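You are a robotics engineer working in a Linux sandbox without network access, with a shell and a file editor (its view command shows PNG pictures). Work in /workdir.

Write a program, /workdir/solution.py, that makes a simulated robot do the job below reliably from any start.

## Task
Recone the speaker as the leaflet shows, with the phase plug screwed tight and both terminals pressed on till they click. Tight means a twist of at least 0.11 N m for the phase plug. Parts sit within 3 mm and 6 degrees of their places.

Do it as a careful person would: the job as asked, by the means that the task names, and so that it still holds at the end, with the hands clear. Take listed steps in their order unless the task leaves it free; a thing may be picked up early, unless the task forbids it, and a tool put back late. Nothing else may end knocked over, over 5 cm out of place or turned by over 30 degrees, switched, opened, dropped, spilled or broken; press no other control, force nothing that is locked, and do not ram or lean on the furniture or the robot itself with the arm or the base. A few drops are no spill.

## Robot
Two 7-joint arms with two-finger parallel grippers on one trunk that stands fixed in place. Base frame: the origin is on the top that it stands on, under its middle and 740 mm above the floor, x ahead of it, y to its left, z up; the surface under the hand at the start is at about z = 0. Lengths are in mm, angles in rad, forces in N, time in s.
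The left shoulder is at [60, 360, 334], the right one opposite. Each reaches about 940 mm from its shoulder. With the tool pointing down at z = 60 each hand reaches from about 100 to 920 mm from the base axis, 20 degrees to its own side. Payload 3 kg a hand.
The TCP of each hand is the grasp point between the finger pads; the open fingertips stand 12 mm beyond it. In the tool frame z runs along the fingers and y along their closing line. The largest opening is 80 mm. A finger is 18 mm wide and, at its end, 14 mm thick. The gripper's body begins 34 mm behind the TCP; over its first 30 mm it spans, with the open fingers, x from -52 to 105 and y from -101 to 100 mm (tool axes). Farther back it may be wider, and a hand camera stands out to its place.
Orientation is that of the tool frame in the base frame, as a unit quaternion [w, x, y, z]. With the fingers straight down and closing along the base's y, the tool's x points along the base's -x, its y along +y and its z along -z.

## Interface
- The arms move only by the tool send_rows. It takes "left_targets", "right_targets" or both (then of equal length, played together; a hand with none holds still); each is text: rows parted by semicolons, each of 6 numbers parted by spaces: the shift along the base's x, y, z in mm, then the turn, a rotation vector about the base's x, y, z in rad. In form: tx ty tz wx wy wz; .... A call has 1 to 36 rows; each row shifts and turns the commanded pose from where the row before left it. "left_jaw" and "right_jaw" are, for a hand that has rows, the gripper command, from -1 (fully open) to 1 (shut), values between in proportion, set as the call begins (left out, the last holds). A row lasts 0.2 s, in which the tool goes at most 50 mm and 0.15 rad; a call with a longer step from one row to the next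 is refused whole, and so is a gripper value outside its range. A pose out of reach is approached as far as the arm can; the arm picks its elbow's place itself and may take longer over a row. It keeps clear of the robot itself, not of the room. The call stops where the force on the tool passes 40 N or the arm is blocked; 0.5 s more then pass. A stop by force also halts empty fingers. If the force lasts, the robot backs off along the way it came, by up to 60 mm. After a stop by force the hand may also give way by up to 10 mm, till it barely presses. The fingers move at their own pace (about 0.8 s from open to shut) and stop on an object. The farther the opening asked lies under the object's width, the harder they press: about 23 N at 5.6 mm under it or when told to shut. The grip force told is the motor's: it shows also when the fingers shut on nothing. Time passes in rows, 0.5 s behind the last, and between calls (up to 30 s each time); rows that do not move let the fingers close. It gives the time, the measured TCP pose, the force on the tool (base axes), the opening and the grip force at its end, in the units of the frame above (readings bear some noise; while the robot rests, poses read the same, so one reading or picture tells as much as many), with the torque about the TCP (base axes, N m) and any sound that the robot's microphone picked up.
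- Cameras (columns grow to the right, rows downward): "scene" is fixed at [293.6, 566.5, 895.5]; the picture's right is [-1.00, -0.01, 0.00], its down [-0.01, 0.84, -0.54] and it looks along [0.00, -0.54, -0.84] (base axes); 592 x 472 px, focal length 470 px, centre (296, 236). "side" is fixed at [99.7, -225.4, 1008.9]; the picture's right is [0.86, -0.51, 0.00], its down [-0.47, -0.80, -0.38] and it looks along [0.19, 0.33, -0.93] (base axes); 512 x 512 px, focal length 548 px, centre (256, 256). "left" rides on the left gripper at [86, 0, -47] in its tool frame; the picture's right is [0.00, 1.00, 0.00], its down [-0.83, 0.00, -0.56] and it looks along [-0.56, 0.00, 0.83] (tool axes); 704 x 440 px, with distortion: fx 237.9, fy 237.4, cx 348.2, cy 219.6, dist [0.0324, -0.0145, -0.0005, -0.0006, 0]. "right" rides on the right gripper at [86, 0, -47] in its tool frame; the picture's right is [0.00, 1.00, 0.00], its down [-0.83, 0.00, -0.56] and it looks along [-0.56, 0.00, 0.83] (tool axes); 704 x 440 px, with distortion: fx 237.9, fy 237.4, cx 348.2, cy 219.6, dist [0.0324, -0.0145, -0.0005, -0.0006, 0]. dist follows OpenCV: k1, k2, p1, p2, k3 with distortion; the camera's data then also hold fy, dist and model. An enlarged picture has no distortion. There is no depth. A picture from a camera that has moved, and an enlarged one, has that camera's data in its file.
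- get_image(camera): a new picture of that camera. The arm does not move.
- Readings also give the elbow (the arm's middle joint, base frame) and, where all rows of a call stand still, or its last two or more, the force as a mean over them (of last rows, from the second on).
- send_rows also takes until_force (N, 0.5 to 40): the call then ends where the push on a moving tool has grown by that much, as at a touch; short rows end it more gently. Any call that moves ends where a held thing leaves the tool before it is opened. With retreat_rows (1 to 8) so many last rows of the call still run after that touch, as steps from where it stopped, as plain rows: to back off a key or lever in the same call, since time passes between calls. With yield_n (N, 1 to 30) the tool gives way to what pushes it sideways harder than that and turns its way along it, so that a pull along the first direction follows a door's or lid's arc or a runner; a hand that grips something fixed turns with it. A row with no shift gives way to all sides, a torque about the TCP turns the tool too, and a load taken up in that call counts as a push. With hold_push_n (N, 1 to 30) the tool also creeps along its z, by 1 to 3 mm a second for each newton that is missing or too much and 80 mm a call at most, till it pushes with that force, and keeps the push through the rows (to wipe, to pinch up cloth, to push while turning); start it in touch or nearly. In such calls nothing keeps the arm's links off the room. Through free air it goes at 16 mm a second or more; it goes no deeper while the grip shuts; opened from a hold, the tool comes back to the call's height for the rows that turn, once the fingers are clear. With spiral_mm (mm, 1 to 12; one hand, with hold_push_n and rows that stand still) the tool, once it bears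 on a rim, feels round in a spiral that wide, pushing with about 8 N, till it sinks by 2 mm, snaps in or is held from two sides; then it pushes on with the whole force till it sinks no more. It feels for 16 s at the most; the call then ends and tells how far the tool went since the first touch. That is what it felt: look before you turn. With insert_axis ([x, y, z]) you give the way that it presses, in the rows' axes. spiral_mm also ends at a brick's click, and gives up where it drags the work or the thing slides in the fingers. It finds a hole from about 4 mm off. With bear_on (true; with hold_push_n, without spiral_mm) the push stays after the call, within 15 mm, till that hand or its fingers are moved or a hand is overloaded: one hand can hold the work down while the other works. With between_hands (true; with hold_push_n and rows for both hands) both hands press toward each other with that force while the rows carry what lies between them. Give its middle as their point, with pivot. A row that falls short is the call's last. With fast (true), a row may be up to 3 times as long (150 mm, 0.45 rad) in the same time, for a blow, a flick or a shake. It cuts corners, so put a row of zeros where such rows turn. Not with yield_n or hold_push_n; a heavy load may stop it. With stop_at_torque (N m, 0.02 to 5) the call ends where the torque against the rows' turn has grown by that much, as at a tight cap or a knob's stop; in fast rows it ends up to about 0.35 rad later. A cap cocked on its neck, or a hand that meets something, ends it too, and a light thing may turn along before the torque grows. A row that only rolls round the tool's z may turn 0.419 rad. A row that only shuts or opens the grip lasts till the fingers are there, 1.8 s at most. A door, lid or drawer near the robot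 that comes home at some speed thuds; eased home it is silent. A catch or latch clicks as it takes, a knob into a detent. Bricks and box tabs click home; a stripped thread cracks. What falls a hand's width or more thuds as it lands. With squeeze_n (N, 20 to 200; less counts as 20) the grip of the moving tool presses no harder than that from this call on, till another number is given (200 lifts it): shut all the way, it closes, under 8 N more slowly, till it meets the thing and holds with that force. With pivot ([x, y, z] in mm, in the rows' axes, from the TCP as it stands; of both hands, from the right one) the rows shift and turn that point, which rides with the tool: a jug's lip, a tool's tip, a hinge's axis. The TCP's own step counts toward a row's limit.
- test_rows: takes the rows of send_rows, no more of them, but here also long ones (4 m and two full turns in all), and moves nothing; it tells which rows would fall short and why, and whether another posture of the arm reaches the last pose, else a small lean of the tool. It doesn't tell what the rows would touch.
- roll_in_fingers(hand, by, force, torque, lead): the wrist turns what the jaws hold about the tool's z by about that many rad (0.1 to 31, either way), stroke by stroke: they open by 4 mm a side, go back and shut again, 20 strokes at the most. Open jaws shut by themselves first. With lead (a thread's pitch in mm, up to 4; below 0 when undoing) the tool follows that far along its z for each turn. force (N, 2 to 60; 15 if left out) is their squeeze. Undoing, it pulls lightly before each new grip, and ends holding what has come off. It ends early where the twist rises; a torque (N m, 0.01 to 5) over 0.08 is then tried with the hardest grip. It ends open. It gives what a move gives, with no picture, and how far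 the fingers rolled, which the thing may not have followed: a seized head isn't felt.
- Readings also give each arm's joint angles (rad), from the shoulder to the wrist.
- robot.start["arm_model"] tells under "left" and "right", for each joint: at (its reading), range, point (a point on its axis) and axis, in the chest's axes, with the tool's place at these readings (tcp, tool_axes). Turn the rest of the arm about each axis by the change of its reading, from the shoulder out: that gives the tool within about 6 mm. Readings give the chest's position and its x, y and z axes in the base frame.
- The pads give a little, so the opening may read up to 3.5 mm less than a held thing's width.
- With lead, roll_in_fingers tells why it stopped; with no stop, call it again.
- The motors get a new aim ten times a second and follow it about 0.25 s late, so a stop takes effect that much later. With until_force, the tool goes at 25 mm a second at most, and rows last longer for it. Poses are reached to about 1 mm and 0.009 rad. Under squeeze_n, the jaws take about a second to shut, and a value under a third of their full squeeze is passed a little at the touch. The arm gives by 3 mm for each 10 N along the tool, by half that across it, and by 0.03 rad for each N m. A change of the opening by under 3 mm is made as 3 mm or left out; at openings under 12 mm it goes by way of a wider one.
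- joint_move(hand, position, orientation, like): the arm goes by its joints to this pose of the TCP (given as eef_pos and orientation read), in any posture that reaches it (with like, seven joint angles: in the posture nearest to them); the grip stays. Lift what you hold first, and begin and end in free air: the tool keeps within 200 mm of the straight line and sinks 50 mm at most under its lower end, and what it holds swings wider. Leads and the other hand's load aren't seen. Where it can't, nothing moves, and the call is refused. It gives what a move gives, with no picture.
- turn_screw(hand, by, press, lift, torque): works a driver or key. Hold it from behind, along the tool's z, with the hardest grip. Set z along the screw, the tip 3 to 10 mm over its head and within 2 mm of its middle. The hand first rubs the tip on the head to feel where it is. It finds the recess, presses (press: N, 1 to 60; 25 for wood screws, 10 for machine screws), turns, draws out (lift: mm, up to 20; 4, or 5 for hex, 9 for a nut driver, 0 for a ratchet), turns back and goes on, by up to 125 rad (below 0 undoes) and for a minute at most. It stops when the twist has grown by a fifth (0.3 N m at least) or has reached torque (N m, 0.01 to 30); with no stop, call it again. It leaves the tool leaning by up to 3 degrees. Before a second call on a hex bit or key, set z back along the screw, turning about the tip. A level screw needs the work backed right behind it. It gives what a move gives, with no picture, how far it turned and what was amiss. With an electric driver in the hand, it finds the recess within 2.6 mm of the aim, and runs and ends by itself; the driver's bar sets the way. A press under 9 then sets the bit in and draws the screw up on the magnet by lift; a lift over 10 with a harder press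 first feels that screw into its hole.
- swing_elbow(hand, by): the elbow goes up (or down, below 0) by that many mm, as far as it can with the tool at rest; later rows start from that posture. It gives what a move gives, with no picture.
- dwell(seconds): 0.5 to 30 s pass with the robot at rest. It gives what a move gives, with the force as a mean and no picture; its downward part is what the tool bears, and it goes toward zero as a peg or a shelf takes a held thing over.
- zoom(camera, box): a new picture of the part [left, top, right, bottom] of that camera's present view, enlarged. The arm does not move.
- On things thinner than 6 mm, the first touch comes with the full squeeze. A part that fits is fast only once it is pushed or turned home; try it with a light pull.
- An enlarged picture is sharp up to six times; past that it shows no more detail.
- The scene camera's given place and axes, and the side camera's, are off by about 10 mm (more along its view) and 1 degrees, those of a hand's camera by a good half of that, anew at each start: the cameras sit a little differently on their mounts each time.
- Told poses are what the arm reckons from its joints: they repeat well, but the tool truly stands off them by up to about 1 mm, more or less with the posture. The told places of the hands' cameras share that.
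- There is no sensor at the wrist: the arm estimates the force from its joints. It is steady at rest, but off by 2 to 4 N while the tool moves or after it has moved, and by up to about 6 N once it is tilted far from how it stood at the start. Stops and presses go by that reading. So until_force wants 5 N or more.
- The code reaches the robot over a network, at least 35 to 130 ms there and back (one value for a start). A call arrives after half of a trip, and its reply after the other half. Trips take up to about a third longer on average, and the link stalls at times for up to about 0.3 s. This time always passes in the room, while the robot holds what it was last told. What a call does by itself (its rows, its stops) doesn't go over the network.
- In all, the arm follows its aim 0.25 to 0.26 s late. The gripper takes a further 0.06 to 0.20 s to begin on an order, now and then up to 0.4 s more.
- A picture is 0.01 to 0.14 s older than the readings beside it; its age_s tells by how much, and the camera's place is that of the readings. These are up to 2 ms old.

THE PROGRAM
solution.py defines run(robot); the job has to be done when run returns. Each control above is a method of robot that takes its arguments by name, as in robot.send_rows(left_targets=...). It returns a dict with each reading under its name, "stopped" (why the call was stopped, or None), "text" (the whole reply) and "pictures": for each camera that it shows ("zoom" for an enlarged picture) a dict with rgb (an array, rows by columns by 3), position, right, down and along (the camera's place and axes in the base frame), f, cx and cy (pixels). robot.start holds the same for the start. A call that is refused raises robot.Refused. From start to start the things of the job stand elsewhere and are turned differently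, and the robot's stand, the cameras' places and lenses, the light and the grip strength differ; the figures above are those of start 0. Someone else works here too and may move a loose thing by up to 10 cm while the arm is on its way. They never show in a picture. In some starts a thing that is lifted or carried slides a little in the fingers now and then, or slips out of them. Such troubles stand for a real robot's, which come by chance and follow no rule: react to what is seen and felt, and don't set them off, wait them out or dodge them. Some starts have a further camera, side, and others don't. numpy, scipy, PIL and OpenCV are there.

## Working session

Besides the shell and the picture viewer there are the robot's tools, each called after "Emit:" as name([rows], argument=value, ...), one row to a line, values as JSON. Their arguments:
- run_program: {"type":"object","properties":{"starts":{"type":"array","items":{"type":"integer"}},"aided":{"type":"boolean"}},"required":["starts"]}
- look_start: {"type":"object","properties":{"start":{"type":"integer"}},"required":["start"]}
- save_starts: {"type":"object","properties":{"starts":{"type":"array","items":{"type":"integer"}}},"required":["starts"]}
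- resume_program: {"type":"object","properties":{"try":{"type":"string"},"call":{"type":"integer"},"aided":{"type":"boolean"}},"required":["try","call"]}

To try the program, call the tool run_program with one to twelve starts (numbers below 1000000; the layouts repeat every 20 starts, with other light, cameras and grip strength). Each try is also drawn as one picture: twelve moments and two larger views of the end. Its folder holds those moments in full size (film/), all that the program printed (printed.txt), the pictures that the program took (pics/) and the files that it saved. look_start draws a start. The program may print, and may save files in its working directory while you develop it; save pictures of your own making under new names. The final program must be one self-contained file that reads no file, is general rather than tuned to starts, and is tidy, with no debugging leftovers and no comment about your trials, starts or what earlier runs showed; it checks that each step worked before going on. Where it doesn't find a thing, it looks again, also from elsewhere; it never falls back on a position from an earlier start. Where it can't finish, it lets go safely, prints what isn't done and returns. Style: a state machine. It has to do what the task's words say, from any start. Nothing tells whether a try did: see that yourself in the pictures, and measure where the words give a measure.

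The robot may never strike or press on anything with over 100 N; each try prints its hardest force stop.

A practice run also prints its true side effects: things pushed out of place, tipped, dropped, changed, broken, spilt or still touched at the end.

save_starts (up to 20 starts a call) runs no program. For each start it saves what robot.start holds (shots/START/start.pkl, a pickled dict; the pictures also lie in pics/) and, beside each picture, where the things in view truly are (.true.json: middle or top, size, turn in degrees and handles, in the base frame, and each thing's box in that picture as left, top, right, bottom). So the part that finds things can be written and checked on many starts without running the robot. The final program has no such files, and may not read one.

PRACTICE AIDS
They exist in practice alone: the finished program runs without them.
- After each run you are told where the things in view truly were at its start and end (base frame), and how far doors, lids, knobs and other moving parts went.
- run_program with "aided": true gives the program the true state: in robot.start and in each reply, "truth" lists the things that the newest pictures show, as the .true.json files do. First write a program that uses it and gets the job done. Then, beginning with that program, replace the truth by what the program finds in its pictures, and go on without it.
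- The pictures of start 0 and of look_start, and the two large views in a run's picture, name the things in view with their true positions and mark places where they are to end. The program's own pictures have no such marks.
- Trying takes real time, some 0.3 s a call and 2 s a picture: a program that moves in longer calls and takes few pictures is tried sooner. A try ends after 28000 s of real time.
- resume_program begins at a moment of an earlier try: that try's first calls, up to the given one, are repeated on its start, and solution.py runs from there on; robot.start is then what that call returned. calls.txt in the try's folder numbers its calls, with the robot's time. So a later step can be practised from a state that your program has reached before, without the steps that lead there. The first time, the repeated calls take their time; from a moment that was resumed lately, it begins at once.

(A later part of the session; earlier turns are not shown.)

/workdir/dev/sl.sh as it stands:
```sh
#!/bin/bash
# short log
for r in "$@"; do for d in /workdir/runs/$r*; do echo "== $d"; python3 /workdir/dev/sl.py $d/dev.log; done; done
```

```bash
cd /workdir; dev/sl.sh 030; grep -c "leant\|Traceback" runs/030*/dev.log; for d in runs/030*; do echo $d $(grep -c "snap" $d/dev.log) $(grep -c "rose to the torque" $d/dev.log) $(cat $d/printed.txt | head -3); done
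```

```text
== /workdir/runs/030_start400
vc@71 Sr NO-sees ; R / s@137 R / c@173 R | L ; L ; L ; R / pp@385<1~5?> Xr down rel ; Tr down rel ; Sr ca[0.2] scr[-4.9!] / bt@624 Tl down rel ; Sr ca[-0.6] pr[-2.0!] / rt@729 Xl down rel ; Tl down rel ; Xl down rel ; Tl down rel ; Sl ca[-0.4] pr[-1.4!] REVIEW ok ok ok ok FINISH
== /workdir/runs/030_start401
{80.0 None ['head pan, tilt: [0.026, 1.138]']} {80.0 None ['head pan, tilt: [0.026, 1.138]']} {80.0 None ['head pan, tilt: [0.026, 1.138]']} {80.0 None ['head pan, tilt: [0.026, 1.138]']} {80.0 None ['head pan, tilt: [0.026, 1.138]']} {80.0 None ['head pan, tilt: [0.026, 1.138]']} {80.0 None ['head pan, tilt: [0.026, 1.138]']} {80.0 None ['head pan, tilt: [0.026, 1.138]']} {80.0 None ['head pan, tilt: [0.026, 1.138]']} {80.0 None ['head pan, tilt: [0.026, 1.138]']} {80.0 None ['head pan, tilt: [0.026, 1.138]']} {80.0 None ['head pan, tilt: [0.026, 1.138]']} {80.0 None ['head pan, tilt: [0.026, 1.138]']} {80.0 None ['head pan, tilt: [0.026, 1.138]']} {80.0 None ['head pan, tilt: [0.026, 1.138]']} {80.0 None ['head pan, tilt: [0.026, 1.138]']} {80.0 None ['head pan, tilt: [0.026, 1.138]']} {80.0 None ['head pan, tilt: [0.026, 1.138]']} {80.0 None ['head pan, tilt: [0.026, 1.138]']} {80.0 None ['head pan, tilt: [0.026, 1.138]']} / vc@71 {80.0 None ['head pan, tilt: [0.026, 1.138]']} {80.0 None ['head pan, tilt: [0.026, 1.138]']} {80.0 None ['head pan, tilt: [0.026, 1.138]']} {56.0 None ['head pan, tilt: [0.026, 1.138]']} {56.0 None ['head pan, tilt: [0.026, 1.138]']} Sr {56.0 None ['head pan, tilt: [0.026, 1.138]']} {56.0 None ['head pan, tilt: [0.026, 1.138]']} {31.9 None ['head pan, tilt: [0.026, 1.138]']} {31.9 None ['head pan, tilt: [0.026, 1.138]']} {31.9 None ['head pan, tilt: [0.026, 1.138]']} c {31.9 None ['head pan, tilt: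 [0.026, 1.138]']} {31.9 None ['head pan, tilt: [0.026, 1.138]']} {31.9 None ['head pan, tilt: [0.026, 1.138]']}a {31.9 None ['head pan, tilt: [0.026, 1.138]']} {31.9 None ['head pan, tilt: [0.026, 1.138]']} {31.9 None ['head pan, tilt: [0.026, 1.138]']} {31.9 None ['head pan, tilt: [0.026, 1.138]']}[0.1] {41.9 None ['head pan, tilt: [0.026, 1.138]']} {41.9 None ['head pan, tilt: [0.026, 1.138]']} ok / s@127 {41.9 None ['head pan, tilt: [0.026, 1.138]']} {41.9 None ['head pan, tilt: [0.026, 1.138]']} {80.0 None ['head pan, tilt: [0.026, 1.138]']} {59.9 None ['head pan, tilt: [0.026, 1.138]']} {80.0 None ['head pan, tilt: [0.026, 1.138]']} {80.0 None ['head pan, tilt: [0.026, 1.138]']} {59.9 None ['head pan, tilt: [0.026, 1.138]']} {59.9 None ['head pan, tilt: [0.026, 1.138]']} Sr {59.9 None ['head pan, tilt: [0.026, 1.138]']} {59.9 None ['head pan, tilt: [0.026, 1.138]']} {38.9 None ['head pan, tilt: [0.026, 1.138]']} {38.9 None ['head pan, tilt: [0.026, 1.138]']} {38.9 None ['head pan, tilt: [0.026, 1.138]']} c {38.9 None ['head pan, tilt: [0.026, 1.138]']} {38.9 None ['head pan, tilt: [0.026, 1.138]']} {38.9 None ['head pan, tilt: [0.026, 1.138]']}a {38.9 None ['head pan, tilt: [0.026, 1.138]']} {38.9 None ['head pan, tilt: [0.026, 1.138]']} {38.9 None ['head pan, tilt: [0.026, 1.138]']}[0.9] {49.9 None ['head pan, tilt: [0.026, 1.138]']} {49.9 None ['head pan, tilt: [0.026, 1.138]']} ok / c@180 {80.0 None ['head pan, tilt: [0.026, 1.138]']} {80.0 None ['head pan, tilt: [0.026, 1.138]']} {80.0 None ['head pan, tilt: [0.026, 1.138]']} {80.0 None ['head pan, tilt: [0.026, 1.138]']} {80.0 None ['head pan, tilt: [0.026, 1.138]']} {64.0 None ['head pan, tilt: [0.026, 1.138]']} {64.0 None ['head pan, tilt: [0.026, 1.138]']} Sr {64.0 None ['head pan, tilt: [0.026, 1.138]']} {64.0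 None ['head pan, tilt: [0.026, 1.138]']} {48.5 None ['head pan, tilt: [0.026, 1.138]']} {48.5 None ['head pan, tilt: [0.026, 1.138]']} {48.5 None ['head pan, tilt: [0.026, 1.138]']} c {48.5 None ['head pan, tilt: [0.026, 1.138]']} {48.5 None ['head pan, tilt: [0.026, 1.138]']} {48.5 None ['head pan, tilt: [0.026, 1.138]']}a {48.5 None ['head pan, tilt: [0.026, 1.138]']} {48.5 None ['head pan, tilt: [0.026, 1.138]']} {48.5 None ['head pan, tilt: [0.026, 1.138]']} {48.5 None ['head pan, tilt: [0.026, 1.138]']}[-0.1] {58.5 None ['head pan, tilt: [0.026, 1.138]']} {58.5 None ['head pan, tilt: [0.026, 1.138]']} ok | {80.0 None ['head pan, tilt: [0.026, 1.138]']} {80.0 None ['head pan, tilt: [0.026, 1.138]']} {27.2 None ['head pan, tilt: [0.026, 1.138]']} {80.0 None ['head pan, tilt: [0.026, 1.138]']} {80.0 None ['head pan, tilt: [0.026, 1.138]']} {27.2 None ['head pan, tilt: [0.026, 1.138]']} Sl {27.2 None ['head pan, tilt: [0.026, 1.138]']} {27.2 None ['head pan, tilt: [0.026, 1.138]']} {10.3 None ['head pan, tilt: [0.026, 1.138]']} {10.3 None ['head pan, tilt: [0.026, 1.138]']} {10.3 None ['head pan, tilt: [0.026, 1.138]']} c {10.3 None ['head pan, tilt: [0.026, 1.138]']} {10.3 None ['head pan, tilt: [0.026, 1.138]']} {10.3 None ['head pan, tilt: [0.026, 1.138]']}a {10.3 None ['head pan, tilt: [0.026, 1.138]']} {10.3 None ['head pan, tilt: [0.026, 1.138]']} {10.3 None ['head pan, tilt: [0.026, 1.138]']} {10.3 None ['head pan, tilt: [0.026, 1.138]']}[-0.8] {19.2 None ['head pan, tilt: [0.026, 1.138]']} {19.2 None ['head pan, tilt: [0.026, 1.138]']} ok ; {79.7 None ['head pan, tilt: [0.026, 1.138]']} {79.7 None ['head pan, tilt: [0.026, 1.138]']} {27.3 None ['head pan, tilt: [0.026, 1.138]']} {27.3 None ['head pan, tilt: [0.026, 1.138]']} Sl {27.3 None ['head pan, tilt: [0.026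, 1.138]']} {27.3 None ['head pan, tilt: [0.026, 1.138]']} {10.3 None ['head pan, tilt: [0.026, 1.138]']} {10.3 None ['head pan, tilt: [0.026, 1.138]']} {10.3 None ['head pan, tilt: [0.026, 1.138]']} c {10.3 None ['head pan, tilt: [0.026, 1.138]']} {10.3 None ['head pan, tilt: [0.026, 1.138]']} {10.3 None ['head pan, tilt: [0.026, 1.138]']}a {10.3 None ['head pan, tilt: [0.026, 1.138]']} {10.3 None ['head pan, tilt: [0.026, 1.138]']} {10.3 None ['head pan, tilt: [0.026, 1.138]']} {10.3 None ['head pan, tilt: [0.026, 1.138]']}[-1.0] {19.2 None ['head pan, tilt: [0.026, 1.138]']} {19.2 None ['head pan, tilt: [0.026, 1.138]']} ok ; {80.0 None ['head pan, tilt: [0.026, 1.138]']} {80.0 None ['head pan, tilt: [0.026, 1.138]']} {26.7 None ['head pan, tilt: [0.026, 1.138]']} {26.7 None ['head pan, tilt: [0.026, 1.138]']} Sl {26.7 None ['head pan, tilt: [0.026, 1.138]']} {26.7 None ['head pan, tilt: [0.026, 1.138]']} {10.4 None ['head pan, tilt: [0.026, 1.138]']} {10.4 None ['head pan, tilt: [0.026, 1.138]']} {10.4 None ['head pan, tilt: [0.026, 1.138]']} c {10.4 None ['head pan, tilt: [0.026, 1.138]']} {10.4 None ['head pan, tilt: [0.026, 1.138]']} {10.4 None ['head pan, tilt: [0.026, 1.138]']}a {10.4 None ['head pan, tilt: [0.026, 1.138]']} {10.4 None ['head pan, tilt: [0.026, 1.138]']} {10.4 None ['head pan, tilt: [0.026, 1.138]']} {10.4 None ['head pan, tilt: [0.026, 1.138]']}[-0.8] {19.4 None ['head pan, tilt: [0.026, 1.138]']} {19.4 None ['head pan, tilt: [0.026, 1.138]']} ok ; {19.4 None ['head pan, tilt: [0.026, 1.138]']} {19.4 None ['head pan, tilt: [0.026, 1.138]']} {80.0 None ['head pan, tilt: [0.026, 1.138]']} {27.0 None ['head pan, tilt: [0.026, 1.138]']} {27.0 None ['head pan, tilt: [0.026, 1.138]']} Sr {27.0 None ['head pan, tilt: [0.026, 1.138]']} {27.0 None ['head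 pan, tilt: [0.026, 1.138]']} {10.5 None ['head pan, tilt: [0.026, 1.138]']} {10.5 None ['head pan, tilt: [0.026, 1.138]']} {10.3 None ['head pan, tilt: [0.026, 1.138]']} c {10.3 None ['head pan, tilt: [0.026, 1.138]']} {10.3 None ['head pan, tilt: [0.026, 1.138]']} {10.3 None ['head pan, tilt: [0.026, 1.138]']}a {10.3 None ['head pan, tilt: [0.026, 1.138]']} {10.3 None ['head pan, tilt: [0.026, 1.138]']} {10.3 None ['head pan, tilt: [0.026, 1.138]']} {10.3 None ['head pan, tilt: [0.026, 1.138]']}[-0.5] {19.2 None ['head pan, tilt: [0.026, 1.138]']} {19.2 None ['head pan, tilt: [0.026, 1.138]']} ok / pp@398 {80.0 None ['head pan, tilt: [0.026, 1.138]']} {80.0 None ['head pan, tilt: [0.026, 1.138]']} {80.0 None ['head pan, tilt: [0.026, 1.138]']} Xr {80.0 None ['head pan, tilt: [0.026, 1.138]']} {80.0 None ['head pan, tilt: [0.026, 1.138]']} {62.4 None ['head pan, tilt: [0.026, 1.138]']} {62.4 None ['head pan, tilt: [0.026, 1.138]']} {62.4 None ['head pan, tilt: [0.026, 1.138]']} down {62.4 None ['head pan, tilt: [0.026, 1.138]']} rel {76.4 None ['head pan, tilt: [0.026, 1.138]']} {76.4 None ['head pan, tilt: [0.026, 1.138]']} ; {80.0 None ['head pan, tilt: [0.026, 1.138]']} {80.0 None ['head pan, tilt: [0.026, 1.138]']} {46.0 None ['head pan, tilt: [0.026, 1.138]']} {46.0 None ['head pan, tilt: [0.026, 1.138]']} Tr {46.0 None ['head pan, tilt: [0.026, 1.138]']} {46.0 None ['head pan, tilt: [0.026, 1.138]']} {24.7 None ['head pan, tilt: [0.026, 1.138]']} {24.7 None ['head pan, tilt: [0.026, 1.138]']} {24.7 None ['head pan, tilt: [0.026, 1.138]']} down {24.7 None ['head pan, tilt: [0.026, 1.138]']} {24.7 None ['head pan, tilt: [0.026, 1.138]']} {24.7 None ['head pan, tilt: [0.026, 1.138]']} {24.7 None ['head pan, tilt: [0.026, 1.138]']} rel {38.7 None ['head pan, tilt: [0.026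, 1.138]']} {38.7 None ['head pan, tilt: [0.026, 1.138]']} ; {79.8 None ['head pan, tilt: [0.026, 1.138]']} {79.8 None ['head pan, tilt: [0.026, 1.138]']} {79.8 None ['head pan, tilt: [0.026, 1.138]']} {79.8 None ['head pan, tilt: [0.026, 1.138]']} {45.8 None ['head pan, tilt: [0.026, 1.138]']} {45.8 None ['head pan, tilt: [0.026, 1.138]']} {45.8 None ['head pan, tilt: [0.026, 1.138]']} Sr {45.8 None ['head pan, tilt: [0.026, 1.138]']} {45.8 None ['head pan, tilt: [0.026, 1.138]']} {25.1 None ['head pan, tilt: [0.026, 1.138]']} {25.1 None ['head pan, tilt: [0.026, 1.138]']} {25.1 None ['head pan, tilt: [0.026, 1.138]']} c {25.1 None ['head pan, tilt: [0.026, 1.138]']} {25.1 None ['head pan, tilt: [0.026, 1.138]']} {25.1 None ['head pan, tilt: [0.026, 1.138]']}a {25.1 None ['head pan, tilt: [0.026, 1.138]']} {25.1 None ['head pan, tilt: [0.026, 1.138]']} {25.1 None ['head pan, tilt: [0.026, 1.138]']}[-0.3] scr[-5.4!] {39.8 None ['head pan, tilt: [0.026, 1.138]']} / bt@628 {79.8 None ['head pan, tilt: [0.026, 1.138]']} {39.8 None ['head pan, tilt: [0.026, 1.138]']} {39.8 None ['head pan, tilt: [0.026, 1.138]']} {79.8 None ['head pan, tilt: [0.026, 1.138]']} {29.9 None ['head pan, tilt: [0.026, 1.138]']} {29.9 None ['head pan, tilt: [0.026, 1.138]']} Tl {29.9 None ['head pan, tilt: [0.026, 1.138]']} {29.9 None ['head pan, tilt: [0.026, 1.138]']} {15.1 None ['head pan, tilt: [0.026, 1.138]']} {15.1 None ['head pan, tilt: [0.026, 1.138]']} {15.1 None ['head pan, tilt: [0.026, 1.138]']} down {15.1 None ['head pan, tilt: [0.026, 1.138]']} {15.0 None ['head pan, tilt: [0.026, 1.138]']} {15.0 None ['head pan, tilt: [0.026, 1.138]']} rel {24.1 None ['head pan, tilt: [0.026, 1.138]']} {24.1 None ['head pan, tilt: [0.026, 1.138]']} ; {80.0 None ['head pan, tilt: [0.026, 1.138]']} {80.0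 None ['head pan, tilt: [0.026, 1.138]']} {29.8 None ['head pan, tilt: [0.026, 1.138]']} {80.0 None ['head pan, tilt: [0.026, 1.138]']} {80.0 None ['head pan, tilt: [0.026, 1.138]']} {29.8 None ['head pan, tilt: [0.026, 1.138]']} Sr {29.8 None ['head pan, tilt: [0.026, 1.138]']} {29.8 None ['head pan, tilt: [0.026, 1.138]']} {14.7 None ['head pan, tilt: [0.026, 1.138]']} {14.7 None ['head pan, tilt: [0.026, 1.138]']} {14.7 None ['head pan, tilt: [0.026, 1.138]']} c {14.7 None ['head pan, tilt: [0.026, 1.138]']} {14.7 None ['head pan, tilt: [0.026, 1.138]']} {14.7 None ['head pan, tilt: [0.026, 1.138]']}a {14.7 None ['head pan, tilt: [0.026, 1.138]']} {14.7 None ['head pan, tilt: [0.026, 1.138]']} {14.7 None ['head pan, tilt: [0.026, 1.138]']} {14.7 None ['head pan, tilt: [0.026, 1.138]']} {14.7 None ['head pan, tilt: [0.026, 1.138]']} {14.7 None ['head pan, tilt: [0.026, 1.138]']} {14.7 None ['head pan, tilt: [0.026, 1.138]']}[-0.1] pr {14.7 None ['head pan, tilt: [0.026, 1.138]']} {14.7 None ['head pan, tilt: [0.026, 1.138]']} {14.7 None ['head pan, tilt: [0.026, 1.138]']} {14.7 None ['head pan, tilt: [0.026, 1.138]']} {14.7 None ['head pan, tilt: [0.026, 1.138]']} {14.7 None ['head pan, tilt: [0.026, 1.138]']} {14.7 None ['head pan, tilt: [0.026, 1.138]']} {14.7 None ['head pan, tilt: [0.026, 1.138]']}[-1.4!] {23.7 None ['head pan, tilt: [0.026, 1.138]']} {23.7 None ['head pan, tilt: [0.026, 1.138]']} / rt@737 {23.7 None ['head pan, tilt: [0.026, 1.138]']} {23.7 None ['head pan, tilt: [0.026, 1.138]']} {23.7 None ['head pan, tilt: [0.026, 1.138]']} {80.0 None ['head pan, tilt: [0.026, 1.138]']} {35.1 None ['head pan, tilt: [0.026, 1.138]']} {35.1 None ['head pan, tilt: [0.026, 1.138]']} Xl {35.1 None ['head pan, tilt: [0.026, 1.138]']} {35.1 None ['head pan, tilt: [0.026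, 1.138]']} {19.2 None ['head pan, tilt: [0.026, 1.138]']} {19.2 None ['head pan, tilt: [0.026, 1.138]']} {19.2 None ['head pan, tilt: [0.026, 1.138]']} down {19.2 None ['head pan, tilt: [0.026, 1.138]']} rel {28.2 None ['head pan, tilt: [0.026, 1.138]']} {28.2 None ['head pan, tilt: [0.026, 1.138]']} ; {79.6 None ['head pan, tilt: [0.026, 1.138]']} {79.6 None ['head pan, tilt: [0.026, 1.138]']} {30.3 None ['head pan, tilt: [0.026, 1.138]']} {30.3 None ['head pan, tilt: [0.026, 1.138]']} Tl {30.3 None ['head pan, tilt: [0.026, 1.138]']} {30.3 None ['head pan, tilt: [0.026, 1.138]']} {15.1 None ['head pan, tilt: [0.026, 1.138]']} {15.1 None ['head pan, tilt: [0.026, 1.138]']} {15.1 None ['head pan, tilt: [0.026, 1.138]']} down {15.1 None ['head pan, tilt: [0.026, 1.138]']} {15.1 None ['head pan, tilt: [0.026, 1.138]']} {15.1 None ['head pan, tilt: [0.026, 1.138]']} {15.1 None ['head pan, tilt: [0.026, 1.138]']} rel {24.1 None ['head pan, tilt: [0.026, 1.138]']} {24.1 None ['head pan, tilt: [0.026, 1.138]']} ; {80.0 None ['head pan, tilt: [0.026, 1.138]']} {80.0 None ['head pan, tilt: [0.026, 1.138]']} {30.3 None ['head pan, tilt: [0.026, 1.138]']} {30.3 None ['head pan, tilt: [0.026, 1.138]']} Sl {30.3 None ['head pan, tilt: [0.026, 1.138]']} {30.3 None ['head pan, tilt: [0.026, 1.138]']} {15.2 None ['head pan, tilt: [0.026, 1.138]']} {15.2 None ['head pan, tilt: [0.026, 1.138]']} {15.2 None ['head pan, tilt: [0.026, 1.138]']} c {15.2 None ['head pan, tilt: [0.026, 1.138]']} {15.2 None ['head pan, tilt: [0.026, 1.138]']} {15.2 None ['head pan, tilt: [0.026, 1.138]']}a {15.2 None ['head pan, tilt: [0.026, 1.138]']} {15.2 None ['head pan, tilt: [0.026, 1.138]']} {15.2 None ['head pan, tilt: [0.026, 1.138]']} {15.2 None ['head pan, tilt: [0.026, 1.138]']}[-0.6] pr {15.2 None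 ['head pan, tilt: [0.026, 1.138]']} {15.2 None ['head pan, tilt: [0.026, 1.138]']} {15.2 None ['head pan, tilt: [0.026, 1.138]']} {15.2 None ['head pan, tilt: [0.026, 1.138]']} {15.2 None ['head pan, tilt: [0.026, 1.138]']} {15.2 None ['head pan, tilt: [0.026, 1.138]']} {15.2 None ['head pan, tilt: [0.026, 1.138]']} {15.2 None ['head pan, tilt: [0.026, 1.138]']}[-1.9!] {24.2 None ['head pan, tilt: [0.026, 1.138]']} {24.2 None ['head pan, tilt: [0.026, 1.138]']} REVIEW {79.6 None ['head pan, tilt: [0.026, 1.138]']} {24.2 None ['head pan, tilt: [0.026, 1.138]']} {24.2 None ['head pan, tilt: [0.026, 1.138]']} {24.2 None ['head pan, tilt: [0.026, 1.138]']} {79.6 None ['head pan, tilt: [0.026, 1.138]']} ok ok ok ok FINISH {79.6 None ['head pan, tilt: [0.026, 1.138]']} {79.6 None ['head pan, tilt: [0.026, 1.138]']}
< truncated lines 6-19 >
...045, 1.138]']} {79.9 None ['head pan, tilt: [0.045, 1.138]']} {79.9 None ['head pan, tilt: [0.045, 1.138]']} {79.9 None ['head pan, tilt: [0.045, 1.138]']} {79.9 None ['head pan, tilt: [0.045, 1.138]']} / vc@70 {79.9 None ['head pan, tilt: [0.045, 1.138]']} {79.9 None ['head pan, tilt: [0.045, 1.138]']} {79.9 None ['head pan, tilt: [0.045, 1.138]']} {55.9 None ['head pan, tilt: [0.045, 1.138]']} {55.9 None ['head pan, tilt: [0.045, 1.138]']} Sr {55.9 None ['head pan, tilt: [0.045, 1.138]']} {55.9 None ['head pan, tilt: [0.045, 1.138]']} {31.9 None ['head pan, tilt: [0.045, 1.138]']} {31.9 None ['head pan, tilt: [0.045, 1.138]']} {31.9 None ['head pan, tilt: [0.045, 1.138]']} c {31.9 None ['head pan, tilt: [0.045, 1.138]']} {31.9 None ['head pan, tilt: [0.045, 1.138]']} {31.9 None ['head pan, tilt: [0.045, 1.138]']}a {31.9 None ['head pan, tilt: [0.045, 1.138]']} {31.9 None ['head pan, tilt: [0.045, 1.138]']} {31.9 None ['head pan, tilt: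 [0.045, 1.138]']}[0.0] {41.9 None ['head pan, tilt: [0.045, 1.138]']} {41.9 None ['head pan, tilt: [0.045, 1.138]']} ok / s@123 {41.9 None ['head pan, tilt: [0.045, 1.138]']} {41.9 None ['head pan, tilt: [0.045, 1.138]']} {79.9 None ['head pan, tilt: [0.045, 1.138]']} {59.7 None ['head pan, tilt: [0.045, 1.138]']} {79.9 None ['head pan, tilt: [0.045, 1.138]']} {79.9 None ['head pan, tilt: [0.045, 1.138]']} {59.7 None ['head pan, tilt: [0.045, 1.138]']} {59.7 None ['head pan, tilt: [0.045, 1.138]']} Sr {59.7 None ['head pan, tilt: [0.045, 1.138]']} {59.7 None ['head pan, tilt: [0.045, 1.138]']} {39.4 None ['head pan, tilt: [0.045, 1.138]']} {39.4 None ['head pan, tilt: [0.045, 1.138]']} {39.4 None ['head pan, tilt: [0.045, 1.138]']} c {39.4 None ['head pan, tilt: [0.045, 1.138]']} {39.4 None ['head pan, tilt: [0.045, 1.138]']} {39.4 None ['head pan, tilt: [0.045, 1.138]']}a {39.4 None ['head pan, tilt: [0.045, 1.138]']} {39.4 None ['head pan, tilt: [0.045, 1.138]']} {39.4 None ['head pan, tilt: [0.045, 1.138]']} {39.4 None ['head pan, tilt: [0.045, 1.138]']}[0.8] {50.5 None ['head pan, tilt: [0.045, 1.138]']} {50.5 None ['head pan, tilt: [0.045, 1.138]']} ok / c@176 {79.9 None ['head pan, tilt: [0.045, 1.138]']} {79.9 None ['head pan, tilt: [0.045, 1.138]']} {79.9 None ['head pan, tilt: [0.045, 1.138]']} {79.9 None ['head pan, tilt: [0.045, 1.138]']} {79.9 None ['head pan, tilt: [0.045, 1.138]']} {64.0 None ['head pan, tilt: [0.045, 1.138]']} {64.0 None ['head pan, tilt: [0.045, 1.138]']} Sr {64.0 None ['head pan, tilt: [0.045, 1.138]']} {64.0 None ['head pan, tilt: [0.045, 1.138]']} {48.6 None ['head pan, tilt: [0.045, 1.138]']} {48.6 None ['head pan, tilt: [0.045, 1.138]']} {48.6 None ['head pan, tilt: [0.045, 1.138]']} c {48.6 None ['head pan, tilt: [0.045, 1.138]']}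 {48.6 None ['head pan, tilt: [0.045, 1.138]']} {48.6 None ['head pan, tilt: [0.045, 1.138]']}a {48.6 None ['head pan, tilt: [0.045, 1.138]']} {48.6 None ['head pan, tilt: [0.045, 1.138]']} {48.6 None ['head pan, tilt: [0.045, 1.138]']}[0.3] {58.6 None ['head pan, tilt: [0.045, 1.138]']} {58.6 None ['head pan, tilt: [0.045, 1.138]']} ok | {58.6 None ['head pan, tilt: [0.045, 1.138]']} {58.6 None ['head pan, tilt: [0.045, 1.138]']} {79.9 None ['head pan, tilt: [0.045, 1.138]']} {27.0 None ['head pan, tilt: [0.045, 1.138]']} {27.0 None ['head pan, tilt: [0.045, 1.138]']} Sl {27.0 None ['head pan, tilt: [0.045, 1.138]']} {27.0 None ['head pan, tilt: [0.045, 1.138]']} {10.5 None ['head pan, tilt: [0.045, 1.138]']} {10.5 None ['head pan, tilt: [0.045, 1.138]']} {10.5 None ['head pan, tilt: [0.045, 1.138]']} c {10.5 None ['head pan, tilt: [0.045, 1.138]']} {10.5 None ['head pan, tilt: [0.045, 1.138]']} {10.5 None ['head pan, tilt: [0.045, 1.138]']}a {10.5 None ['head pan, tilt: [0.045, 1.138]']} {10.5 None ['head pan, tilt: [0.045, 1.138]']} {10.5 None ['head pan, tilt: [0.045, 1.138]']} {10.5 None ['head pan, tilt: [0.045, 1.138]']}[-1.3] {18.6 None ['head pan, tilt: [0.045, 1.138]']} {18.6 None ['head pan, tilt: [0.045, 1.138]']} ok ; {79.9 None ['head pan, tilt: [0.045, 1.138]']} {79.9 None ['head pan, tilt: [0.045, 1.138]']} {27.0 None ['head pan, tilt: [0.045, 1.138]']} {27.0 None ['head pan, tilt: [0.045, 1.138]']} Sl {27.0 None ['head pan, tilt: [0.045, 1.138]']} {27.0 None ['head pan, tilt: [0.045, 1.138]']} {10.3 None ['head pan, tilt: [0.045, 1.138]']} {10.3 None ['head pan, tilt: [0.045, 1.138]']} {10.3 None ['head pan, tilt: [0.045, 1.138]']} c {10.3 None ['head pan, tilt: [0.045, 1.138]']} {10.3 None ['head pan, tilt: [0.045, 1.138]']} {10.3 None ['head pan, tilt: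 [0.045, 1.138]']}a {10.3 None ['head pan, tilt: [0.045, 1.138]']} {10.3 None ['head pan, tilt: [0.045, 1.138]']} {10.3 None ['head pan, tilt: [0.045, 1.138]']} {10.3 None ['head pan, tilt: [0.045, 1.138]']}[-0.8] {19.2 None ['head pan, tilt: [0.045, 1.138]']} {19.2 None ['head pan, tilt: [0.045, 1.138]']} ok ; {79.9 None ['head pan, tilt: [0.045, 1.138]']} {79.9 None ['head pan, tilt: [0.045, 1.138]']} {27.0 None ['head pan, tilt: [0.045, 1.138]']} {27.0 None ['head pan, tilt: [0.045, 1.138]']} Sl {27.0 None ['head pan, tilt: [0.045, 1.138]']} {27.0 None ['head pan, tilt: [0.045, 1.138]']} {10.5 None ['head pan, tilt: [0.045, 1.138]']} {10.5 None ['head pan, tilt: [0.045, 1.138]']} {10.5 None ['head pan, tilt: [0.045, 1.138]']} c {10.5 None ['head pan, tilt: [0.045, 1.138]']} {10.5 None ['head pan, tilt: [0.045, 1.138]']} {10.5 None ['head pan, tilt: [0.045, 1.138]']}a {10.5 None ['head pan, tilt: [0.045, 1.138]']} {10.5 None ['head pan, tilt: [0.045, 1.138]']} {10.5 None ['head pan, tilt: [0.045, 1.138]']} {10.5 None ['head pan, tilt: [0.045, 1.138]']}[-1.1] {18.6 None ['head pan, tilt: [0.045, 1.138]']} {18.6 None ['head pan, tilt: [0.045, 1.138]']} ok ; {79.9 None ['head pan, tilt: [0.045, 1.138]']} {18.6 None ['head pan, tilt: [0.045, 1.138]']} {18.6 None ['head pan, tilt: [0.045, 1.138]']} {79.9 None ['head pan, tilt: [0.045, 1.138]']} {27.3 None ['head pan, tilt: [0.045, 1.138]']} {27.3 None ['head pan, tilt: [0.045, 1.138]']} Sr {27.3 None ['head pan, tilt: [0.045, 1.138]']} {27.3 None ['head pan, tilt: [0.045, 1.138]']} {10.5 None ['head pan, tilt: [0.045, 1.138]']} {10.5 None ['head pan, tilt: [0.045, 1.138]']} {10.5 None ['head pan, tilt: [0.045, 1.138]']} c {10.5 None ['head pan, tilt: [0.045, 1.138]']} {10.5 None ['head pan, tilt: [0.045, 1.138]']} {10.5 None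 ['head pan, tilt: [0.045, 1.138]']}a {10.5 None ['head pan, tilt: [0.045, 1.138]']} {10.5 None ['head pan, tilt: [0.045, 1.138]']} {10.5 None ['head pan, tilt: [0.045, 1.138]']}[-0.6] {18.6 None ['head pan, tilt: [0.045, 1.138]']} {18.6 None ['head pan, tilt: [0.045, 1.138]']} ok / pp@390 {79.4 None ['head pan, tilt: [0.045, 1.138]']} {79.4 None ['head pan, tilt: [0.045, 1.138]']} {79.4 None ['head pan, tilt: [0.045, 1.138]']} Xr {79.4 None ['head pan, tilt: [0.045, 1.138]']} {79.4 None ['head pan, tilt: [0.045, 1.138]']} {62.4 None ['head pan, tilt: [0.045, 1.138]']} {62.4 None ['head pan, tilt: [0.045, 1.138]']} {62.4 None ['head pan, tilt: [0.045, 1.138]']} down {62.4 None ['head pan, tilt: [0.045, 1.138]']} {62.4 None ['head pan, tilt: [0.045, 1.138]']} rel {76.4 None ['head pan, tilt: [0.045, 1.138]']} {76.4 None ['head pan, tilt: [0.045, 1.138]']} ; {79.4 None ['head pan, tilt: [0.045, 1.138]']} {79.4 None ['head pan, tilt: [0.045, 1.138]']} {45.6 None ['head pan, tilt: [0.045, 1.138]']} {45.6 None ['head pan, tilt: [0.045, 1.138]']} {45.6 None ['head pan, tilt: [0.045, 1.138]']} {45.6 None ['head pan, tilt: [0.045, 1.138]']} {45.6 None ['head pan, tilt: [0.045, 1.138]']} Tr {45.6 None ['head pan, tilt: [0.045, 1.138]']} {45.6 None ['head pan, tilt: [0.045, 1.138]']} {25.1 None ['head pan, tilt: [0.045, 1.138]']} {25.1 None ['head pan, tilt: [0.045, 1.138]']} {25.1 None ['head pan, tilt: [0.045, 1.138]']} down {25.1 None ['head pan, tilt: [0.045, 1.138]']} {25.1 None ['head pan, tilt: [0.045, 1.138]']} {25.1 None ['head pan, tilt: [0.045, 1.138]']} rel {38.9 None ['head pan, tilt: [0.045, 1.138]']} {38.9 None ['head pan, tilt: [0.045, 1.138]']} ; {79.9 None ['head pan, tilt: [0.045, 1.138]']} {79.9 None ['head pan, tilt: [0.045, 1.138]']} {79.9 None ['head pan, tilt: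 [0.045, 1.138]']} {79.9 None ['head pan, tilt: [0.045, 1.138]']} {45.9 None ['head pan, tilt: [0.045, 1.138]']} {45.9 None ['head pan, tilt: [0.045, 1.138]']} {45.9 None ['head pan, tilt: [0.045, 1.138]']} Sr {45.9 None ['head pan, tilt: [0.045, 1.138]']} {45.9 None ['head pan, tilt: [0.045, 1.138]']} {24.8 None ['head pan, tilt: [0.045, 1.138]']} {24.6 None ['head pan, tilt: [0.045, 1.138]']} {24.6 None ['head pan, tilt: [0.045, 1.138]']} c {24.6 None ['head pan, tilt: [0.045, 1.138]']} {24.6 None ['head pan, tilt: [0.045, 1.138]']} {24.6 None ['head pan, tilt: [0.045, 1.138]']}a {24.6 None ['head pan, tilt: [0.045, 1.138]']} {24.6 None ['head pan, tilt: [0.045, 1.138]']} {24.6 None ['head pan, tilt: [0.045, 1.138]']}[-0.0] scr[-4.7!] {39.4 None ['head pan, tilt: [0.045, 1.138]']} / bt@633 {79.9 None ['head pan, tilt: [0.045, 1.138]']} {39.4 None ['head pan, tilt: [0.045, 1.138]']} {39.4 None ['head pan, tilt: [0.045, 1.138]']} {79.9 None ['head pan, tilt: [0.045, 1.138]']} {30.0 None ['head pan, tilt: [0.045, 1.138]']} {30.0 None ['head pan, tilt: [0.045, 1.138]']} Tl {30.0 None ['head pan, tilt: [0.045, 1.138]']} {30.0 None ['head pan, tilt: [0.045, 1.138]']} {15.1 None ['head pan, tilt: [0.045, 1.138]']} {15.1 None ['head pan, tilt: [0.045, 1.138]']} {15.1 None ['head pan, tilt: [0.045, 1.138]']} down {15.1 None ['head pan, tilt: [0.045, 1.138]']} {15.1 None ['head pan, tilt: [0.045, 1.138]']} {15.1 None ['head pan, tilt: [0.045, 1.138]']} rel {24.0 None ['head pan, tilt: [0.045, 1.138]']} {24.0 None ['head pan, tilt: [0.045, 1.138]']} ; {79.9 None ['head pan, tilt: [0.045, 1.138]']} {79.9 None ['head pan, tilt: [0.045, 1.138]']} {30.2 None ['head pan, tilt: [0.045, 1.138]']} {79.9 None ['head pan, tilt: [0.045, 1.138]']} {79.9 None ['head pan, tilt: [0.045, 1.138]']}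 {30.2 None ['head pan, tilt: [0.045, 1.138]']} Sr {30.2 None ['head pan, tilt: [0.045, 1.138]']} {30.2 None ['head pan, tilt: [0.045, 1.138]']} {15.1 None ['head pan, tilt: [0.045, 1.138]']} {15.1 None ['head pan, tilt: [0.045, 1.138]']} {15.1 None ['head pan, tilt: [0.045, 1.138]']} c {15.1 None ['head pan, tilt: [0.045, 1.138]']} {15.1 None ['head pan, tilt: [0.045, 1.138]']} {15.1 None ['head pan, tilt: [0.045, 1.138]']}a {15.1 None ['head pan, tilt: [0.045, 1.138]']} {15.1 None ['head pan, tilt: [0.045, 1.138]']} {15.1 None ['head pan, tilt: [0.045, 1.138]']} {15.1 None ['head pan, tilt: [0.045, 1.138]']}[-0.1] pr {15.1 None ['head pan, tilt: [0.045, 1.138]']} {15.1 None ['head pan, tilt: [0.045, 1.138]']} {15.1 None ['head pan, tilt: [0.045, 1.138]']} {15.1 None ['head pan, tilt: [0.045, 1.138]']} {15.1 None ['head pan, tilt: [0.045, 1.138]']} {15.1 None ['head pan, tilt: [0.045, 1.138]']} {15.1 None ['head pan, tilt: [0.045, 1.138]']} {15.1 None ['head pan, tilt: [0.045, 1.138]']}[-1.4!] {24.0 None ['head pan, tilt: [0.045, 1.138]']} {24.0 None ['head pan, tilt: [0.045, 1.138]']} / rt@739 {24.0 None ['head pan, tilt: [0.045, 1.138]']} {24.0 None ['head pan, tilt: [0.045, 1.138]']} {24.0 None ['head pan, tilt: [0.045, 1.138]']} {79.9 None ['head pan, tilt: [0.045, 1.138]']} {35.4 None ['head pan, tilt: [0.045, 1.138]']} {35.4 None ['head pan, tilt: [0.045, 1.138]']} Xl {35.4 None ['head pan, tilt: [0.045, 1.138]']} {35.4 None ['head pan, tilt: [0.045, 1.138]']} {19.4 None ['head pan, tilt: [0.045, 1.138]']} {19.4 None ['head pan, tilt: [0.045, 1.138]']} {19.7 None ['head pan, tilt: [0.045, 1.138]']} down {19.4 None ['head pan, tilt: [0.045, 1.138]']} rel {28.6 None ['head pan, tilt: [0.045, 1.138]']} {28.6 None ['head pan, tilt: [0.045, 1.138]']} ; {79.9 None ['head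 pan, tilt: [0.045, 1.138]']} {79.9 None ['head pan, tilt: [0.045, 1.138]']} {30.2 None ['head pan, tilt: [0.045, 1.138]']} {30.2 None ['head pan, tilt: [0.045, 1.138]']} Tl {30.2 None ['head pan, tilt: [0.045, 1.138]']} {30.2 None ['head pan, tilt: [0.045, 1.138]']} {15.1 None ['head pan, tilt: [0.045, 1.138]']} {15.1 None ['head pan, tilt: [0.045, 1.138]']} {15.1 None ['head pan, tilt: [0.045, 1.138]']} down {15.1 None ['head pan, tilt: [0.045, 1.138]']} {15.1 None ['head pan, tilt: [0.045, 1.138]']} {15.1 None ['head pan, tilt: [0.045, 1.138]']} rel {24.0 None ['head pan, tilt: [0.045, 1.138]']} {24.0 None ['head pan, tilt: [0.045, 1.138]']} ; {79.9 None ['head pan, tilt: [0.045, 1.138]']} {79.9 None ['head pan, tilt: [0.045, 1.138]']} {30.0 None ['head pan, tilt: [0.045, 1.138]']} {30.0 None ['head pan, tilt: [0.045, 1.138]']} Sl {30.0 None ['head pan, tilt: [0.045, 1.138]']} {30.0 None ['head pan, tilt: [0.045, 1.138]']} {14.6 None ['head pan, tilt: [0.045, 1.138]']} {14.6 None ['head pan, tilt: [0.045, 1.138]']} {14.6 None ['head pan, tilt: [0.045, 1.138]']} c {14.6 None ['head pan, tilt: [0.045, 1.138]']} {14.6 None ['head pan, tilt: [0.045, 1.138]']} {14.6 None ['head pan, tilt: [0.045, 1.138]']}a {14.6 None ['head pan, tilt: [0.045, 1.138]']} {14.6 None ['head pan, tilt: [0.045, 1.138]']} {14.6 None ['head pan, tilt: [0.045, 1.138]']} {14.6 None ['head pan, tilt: [0.045, 1.138]']}[-0.6] pr {14.6 None ['head pan, tilt: [0.045, 1.138]']} {14.6 None ['head pan, tilt: [0.045, 1.138]']} {14.6 None ['head pan, tilt: [0.045, 1.138]']} {14.6 None ['head pan, tilt: [0.045, 1.138]']} {14.6 None ['head pan, tilt: [0.045, 1.138]']} {14.6 None ['head pan, tilt: [0.045, 1.138]']}[-1.9!] {24.6 None ['head pan, tilt: [0.045, 1.138]']} {24.6 None ['head pan, tilt: [0.045, 1.138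]']} REVIEW {79.9 None ['head pan, tilt: [0.045, 1.138]']} {24.6 None ['head pan, tilt: [0.045, 1.138]']} {24.6 None ['head pan, tilt: [0.045, 1.138]']} {24.6 None ['head pan, tilt: [0.045, 1.138]']} {24.6 None ['head pan, tilt: [0.045, 1.138]']} {79.9 None ['head pan, tilt: [0.045, 1.138]']} ok ok ok ok FINISH {79.9 None ['head pan, tilt: [0.045, 1.138]']} {79.9 None ['head pan, tilt: [0.045, 1.138]']}
== /workdir/runs/030_start409
vc@69 R / s@125 R / c@176 R | ; L ; Sl NO-sees ; R ; ; R ; Xl down rel ; L / pp@480 Sr ca[-0.2] scr[-3.4!] / bt@648 Xl down rel ; Tl down rel ; Sr ca[-0.8] pr[-2.0!] / rt@778 Tl down rel ; Sl ca[-0.2] pr[-1.5!] REVIEW ok ok ok ok FINISH
runs/030_start400/dev.log:0
runs/030_start401/dev.log:0
runs/030_start402/dev.log:0
runs/030_start403/dev.log:0
runs/030_start404/dev.log:0
runs/030_start405/dev.log:0
runs/030_start406/dev.log:0
runs/030_start407/dev.log:0
runs/030_start408/dev.log:0
runs/030_start409/dev.log:0
runs/030_start400 2 1
runs/030_start401 2 1
runs/030_start402 2 1
runs/030_start403 2 1
runs/030_start404 2 1
runs/030_start405 2 1
runs/030_start406 2 1
runs/030_start407 2 1
runs/030_start408 2 1
runs/030_start409 2 1
```

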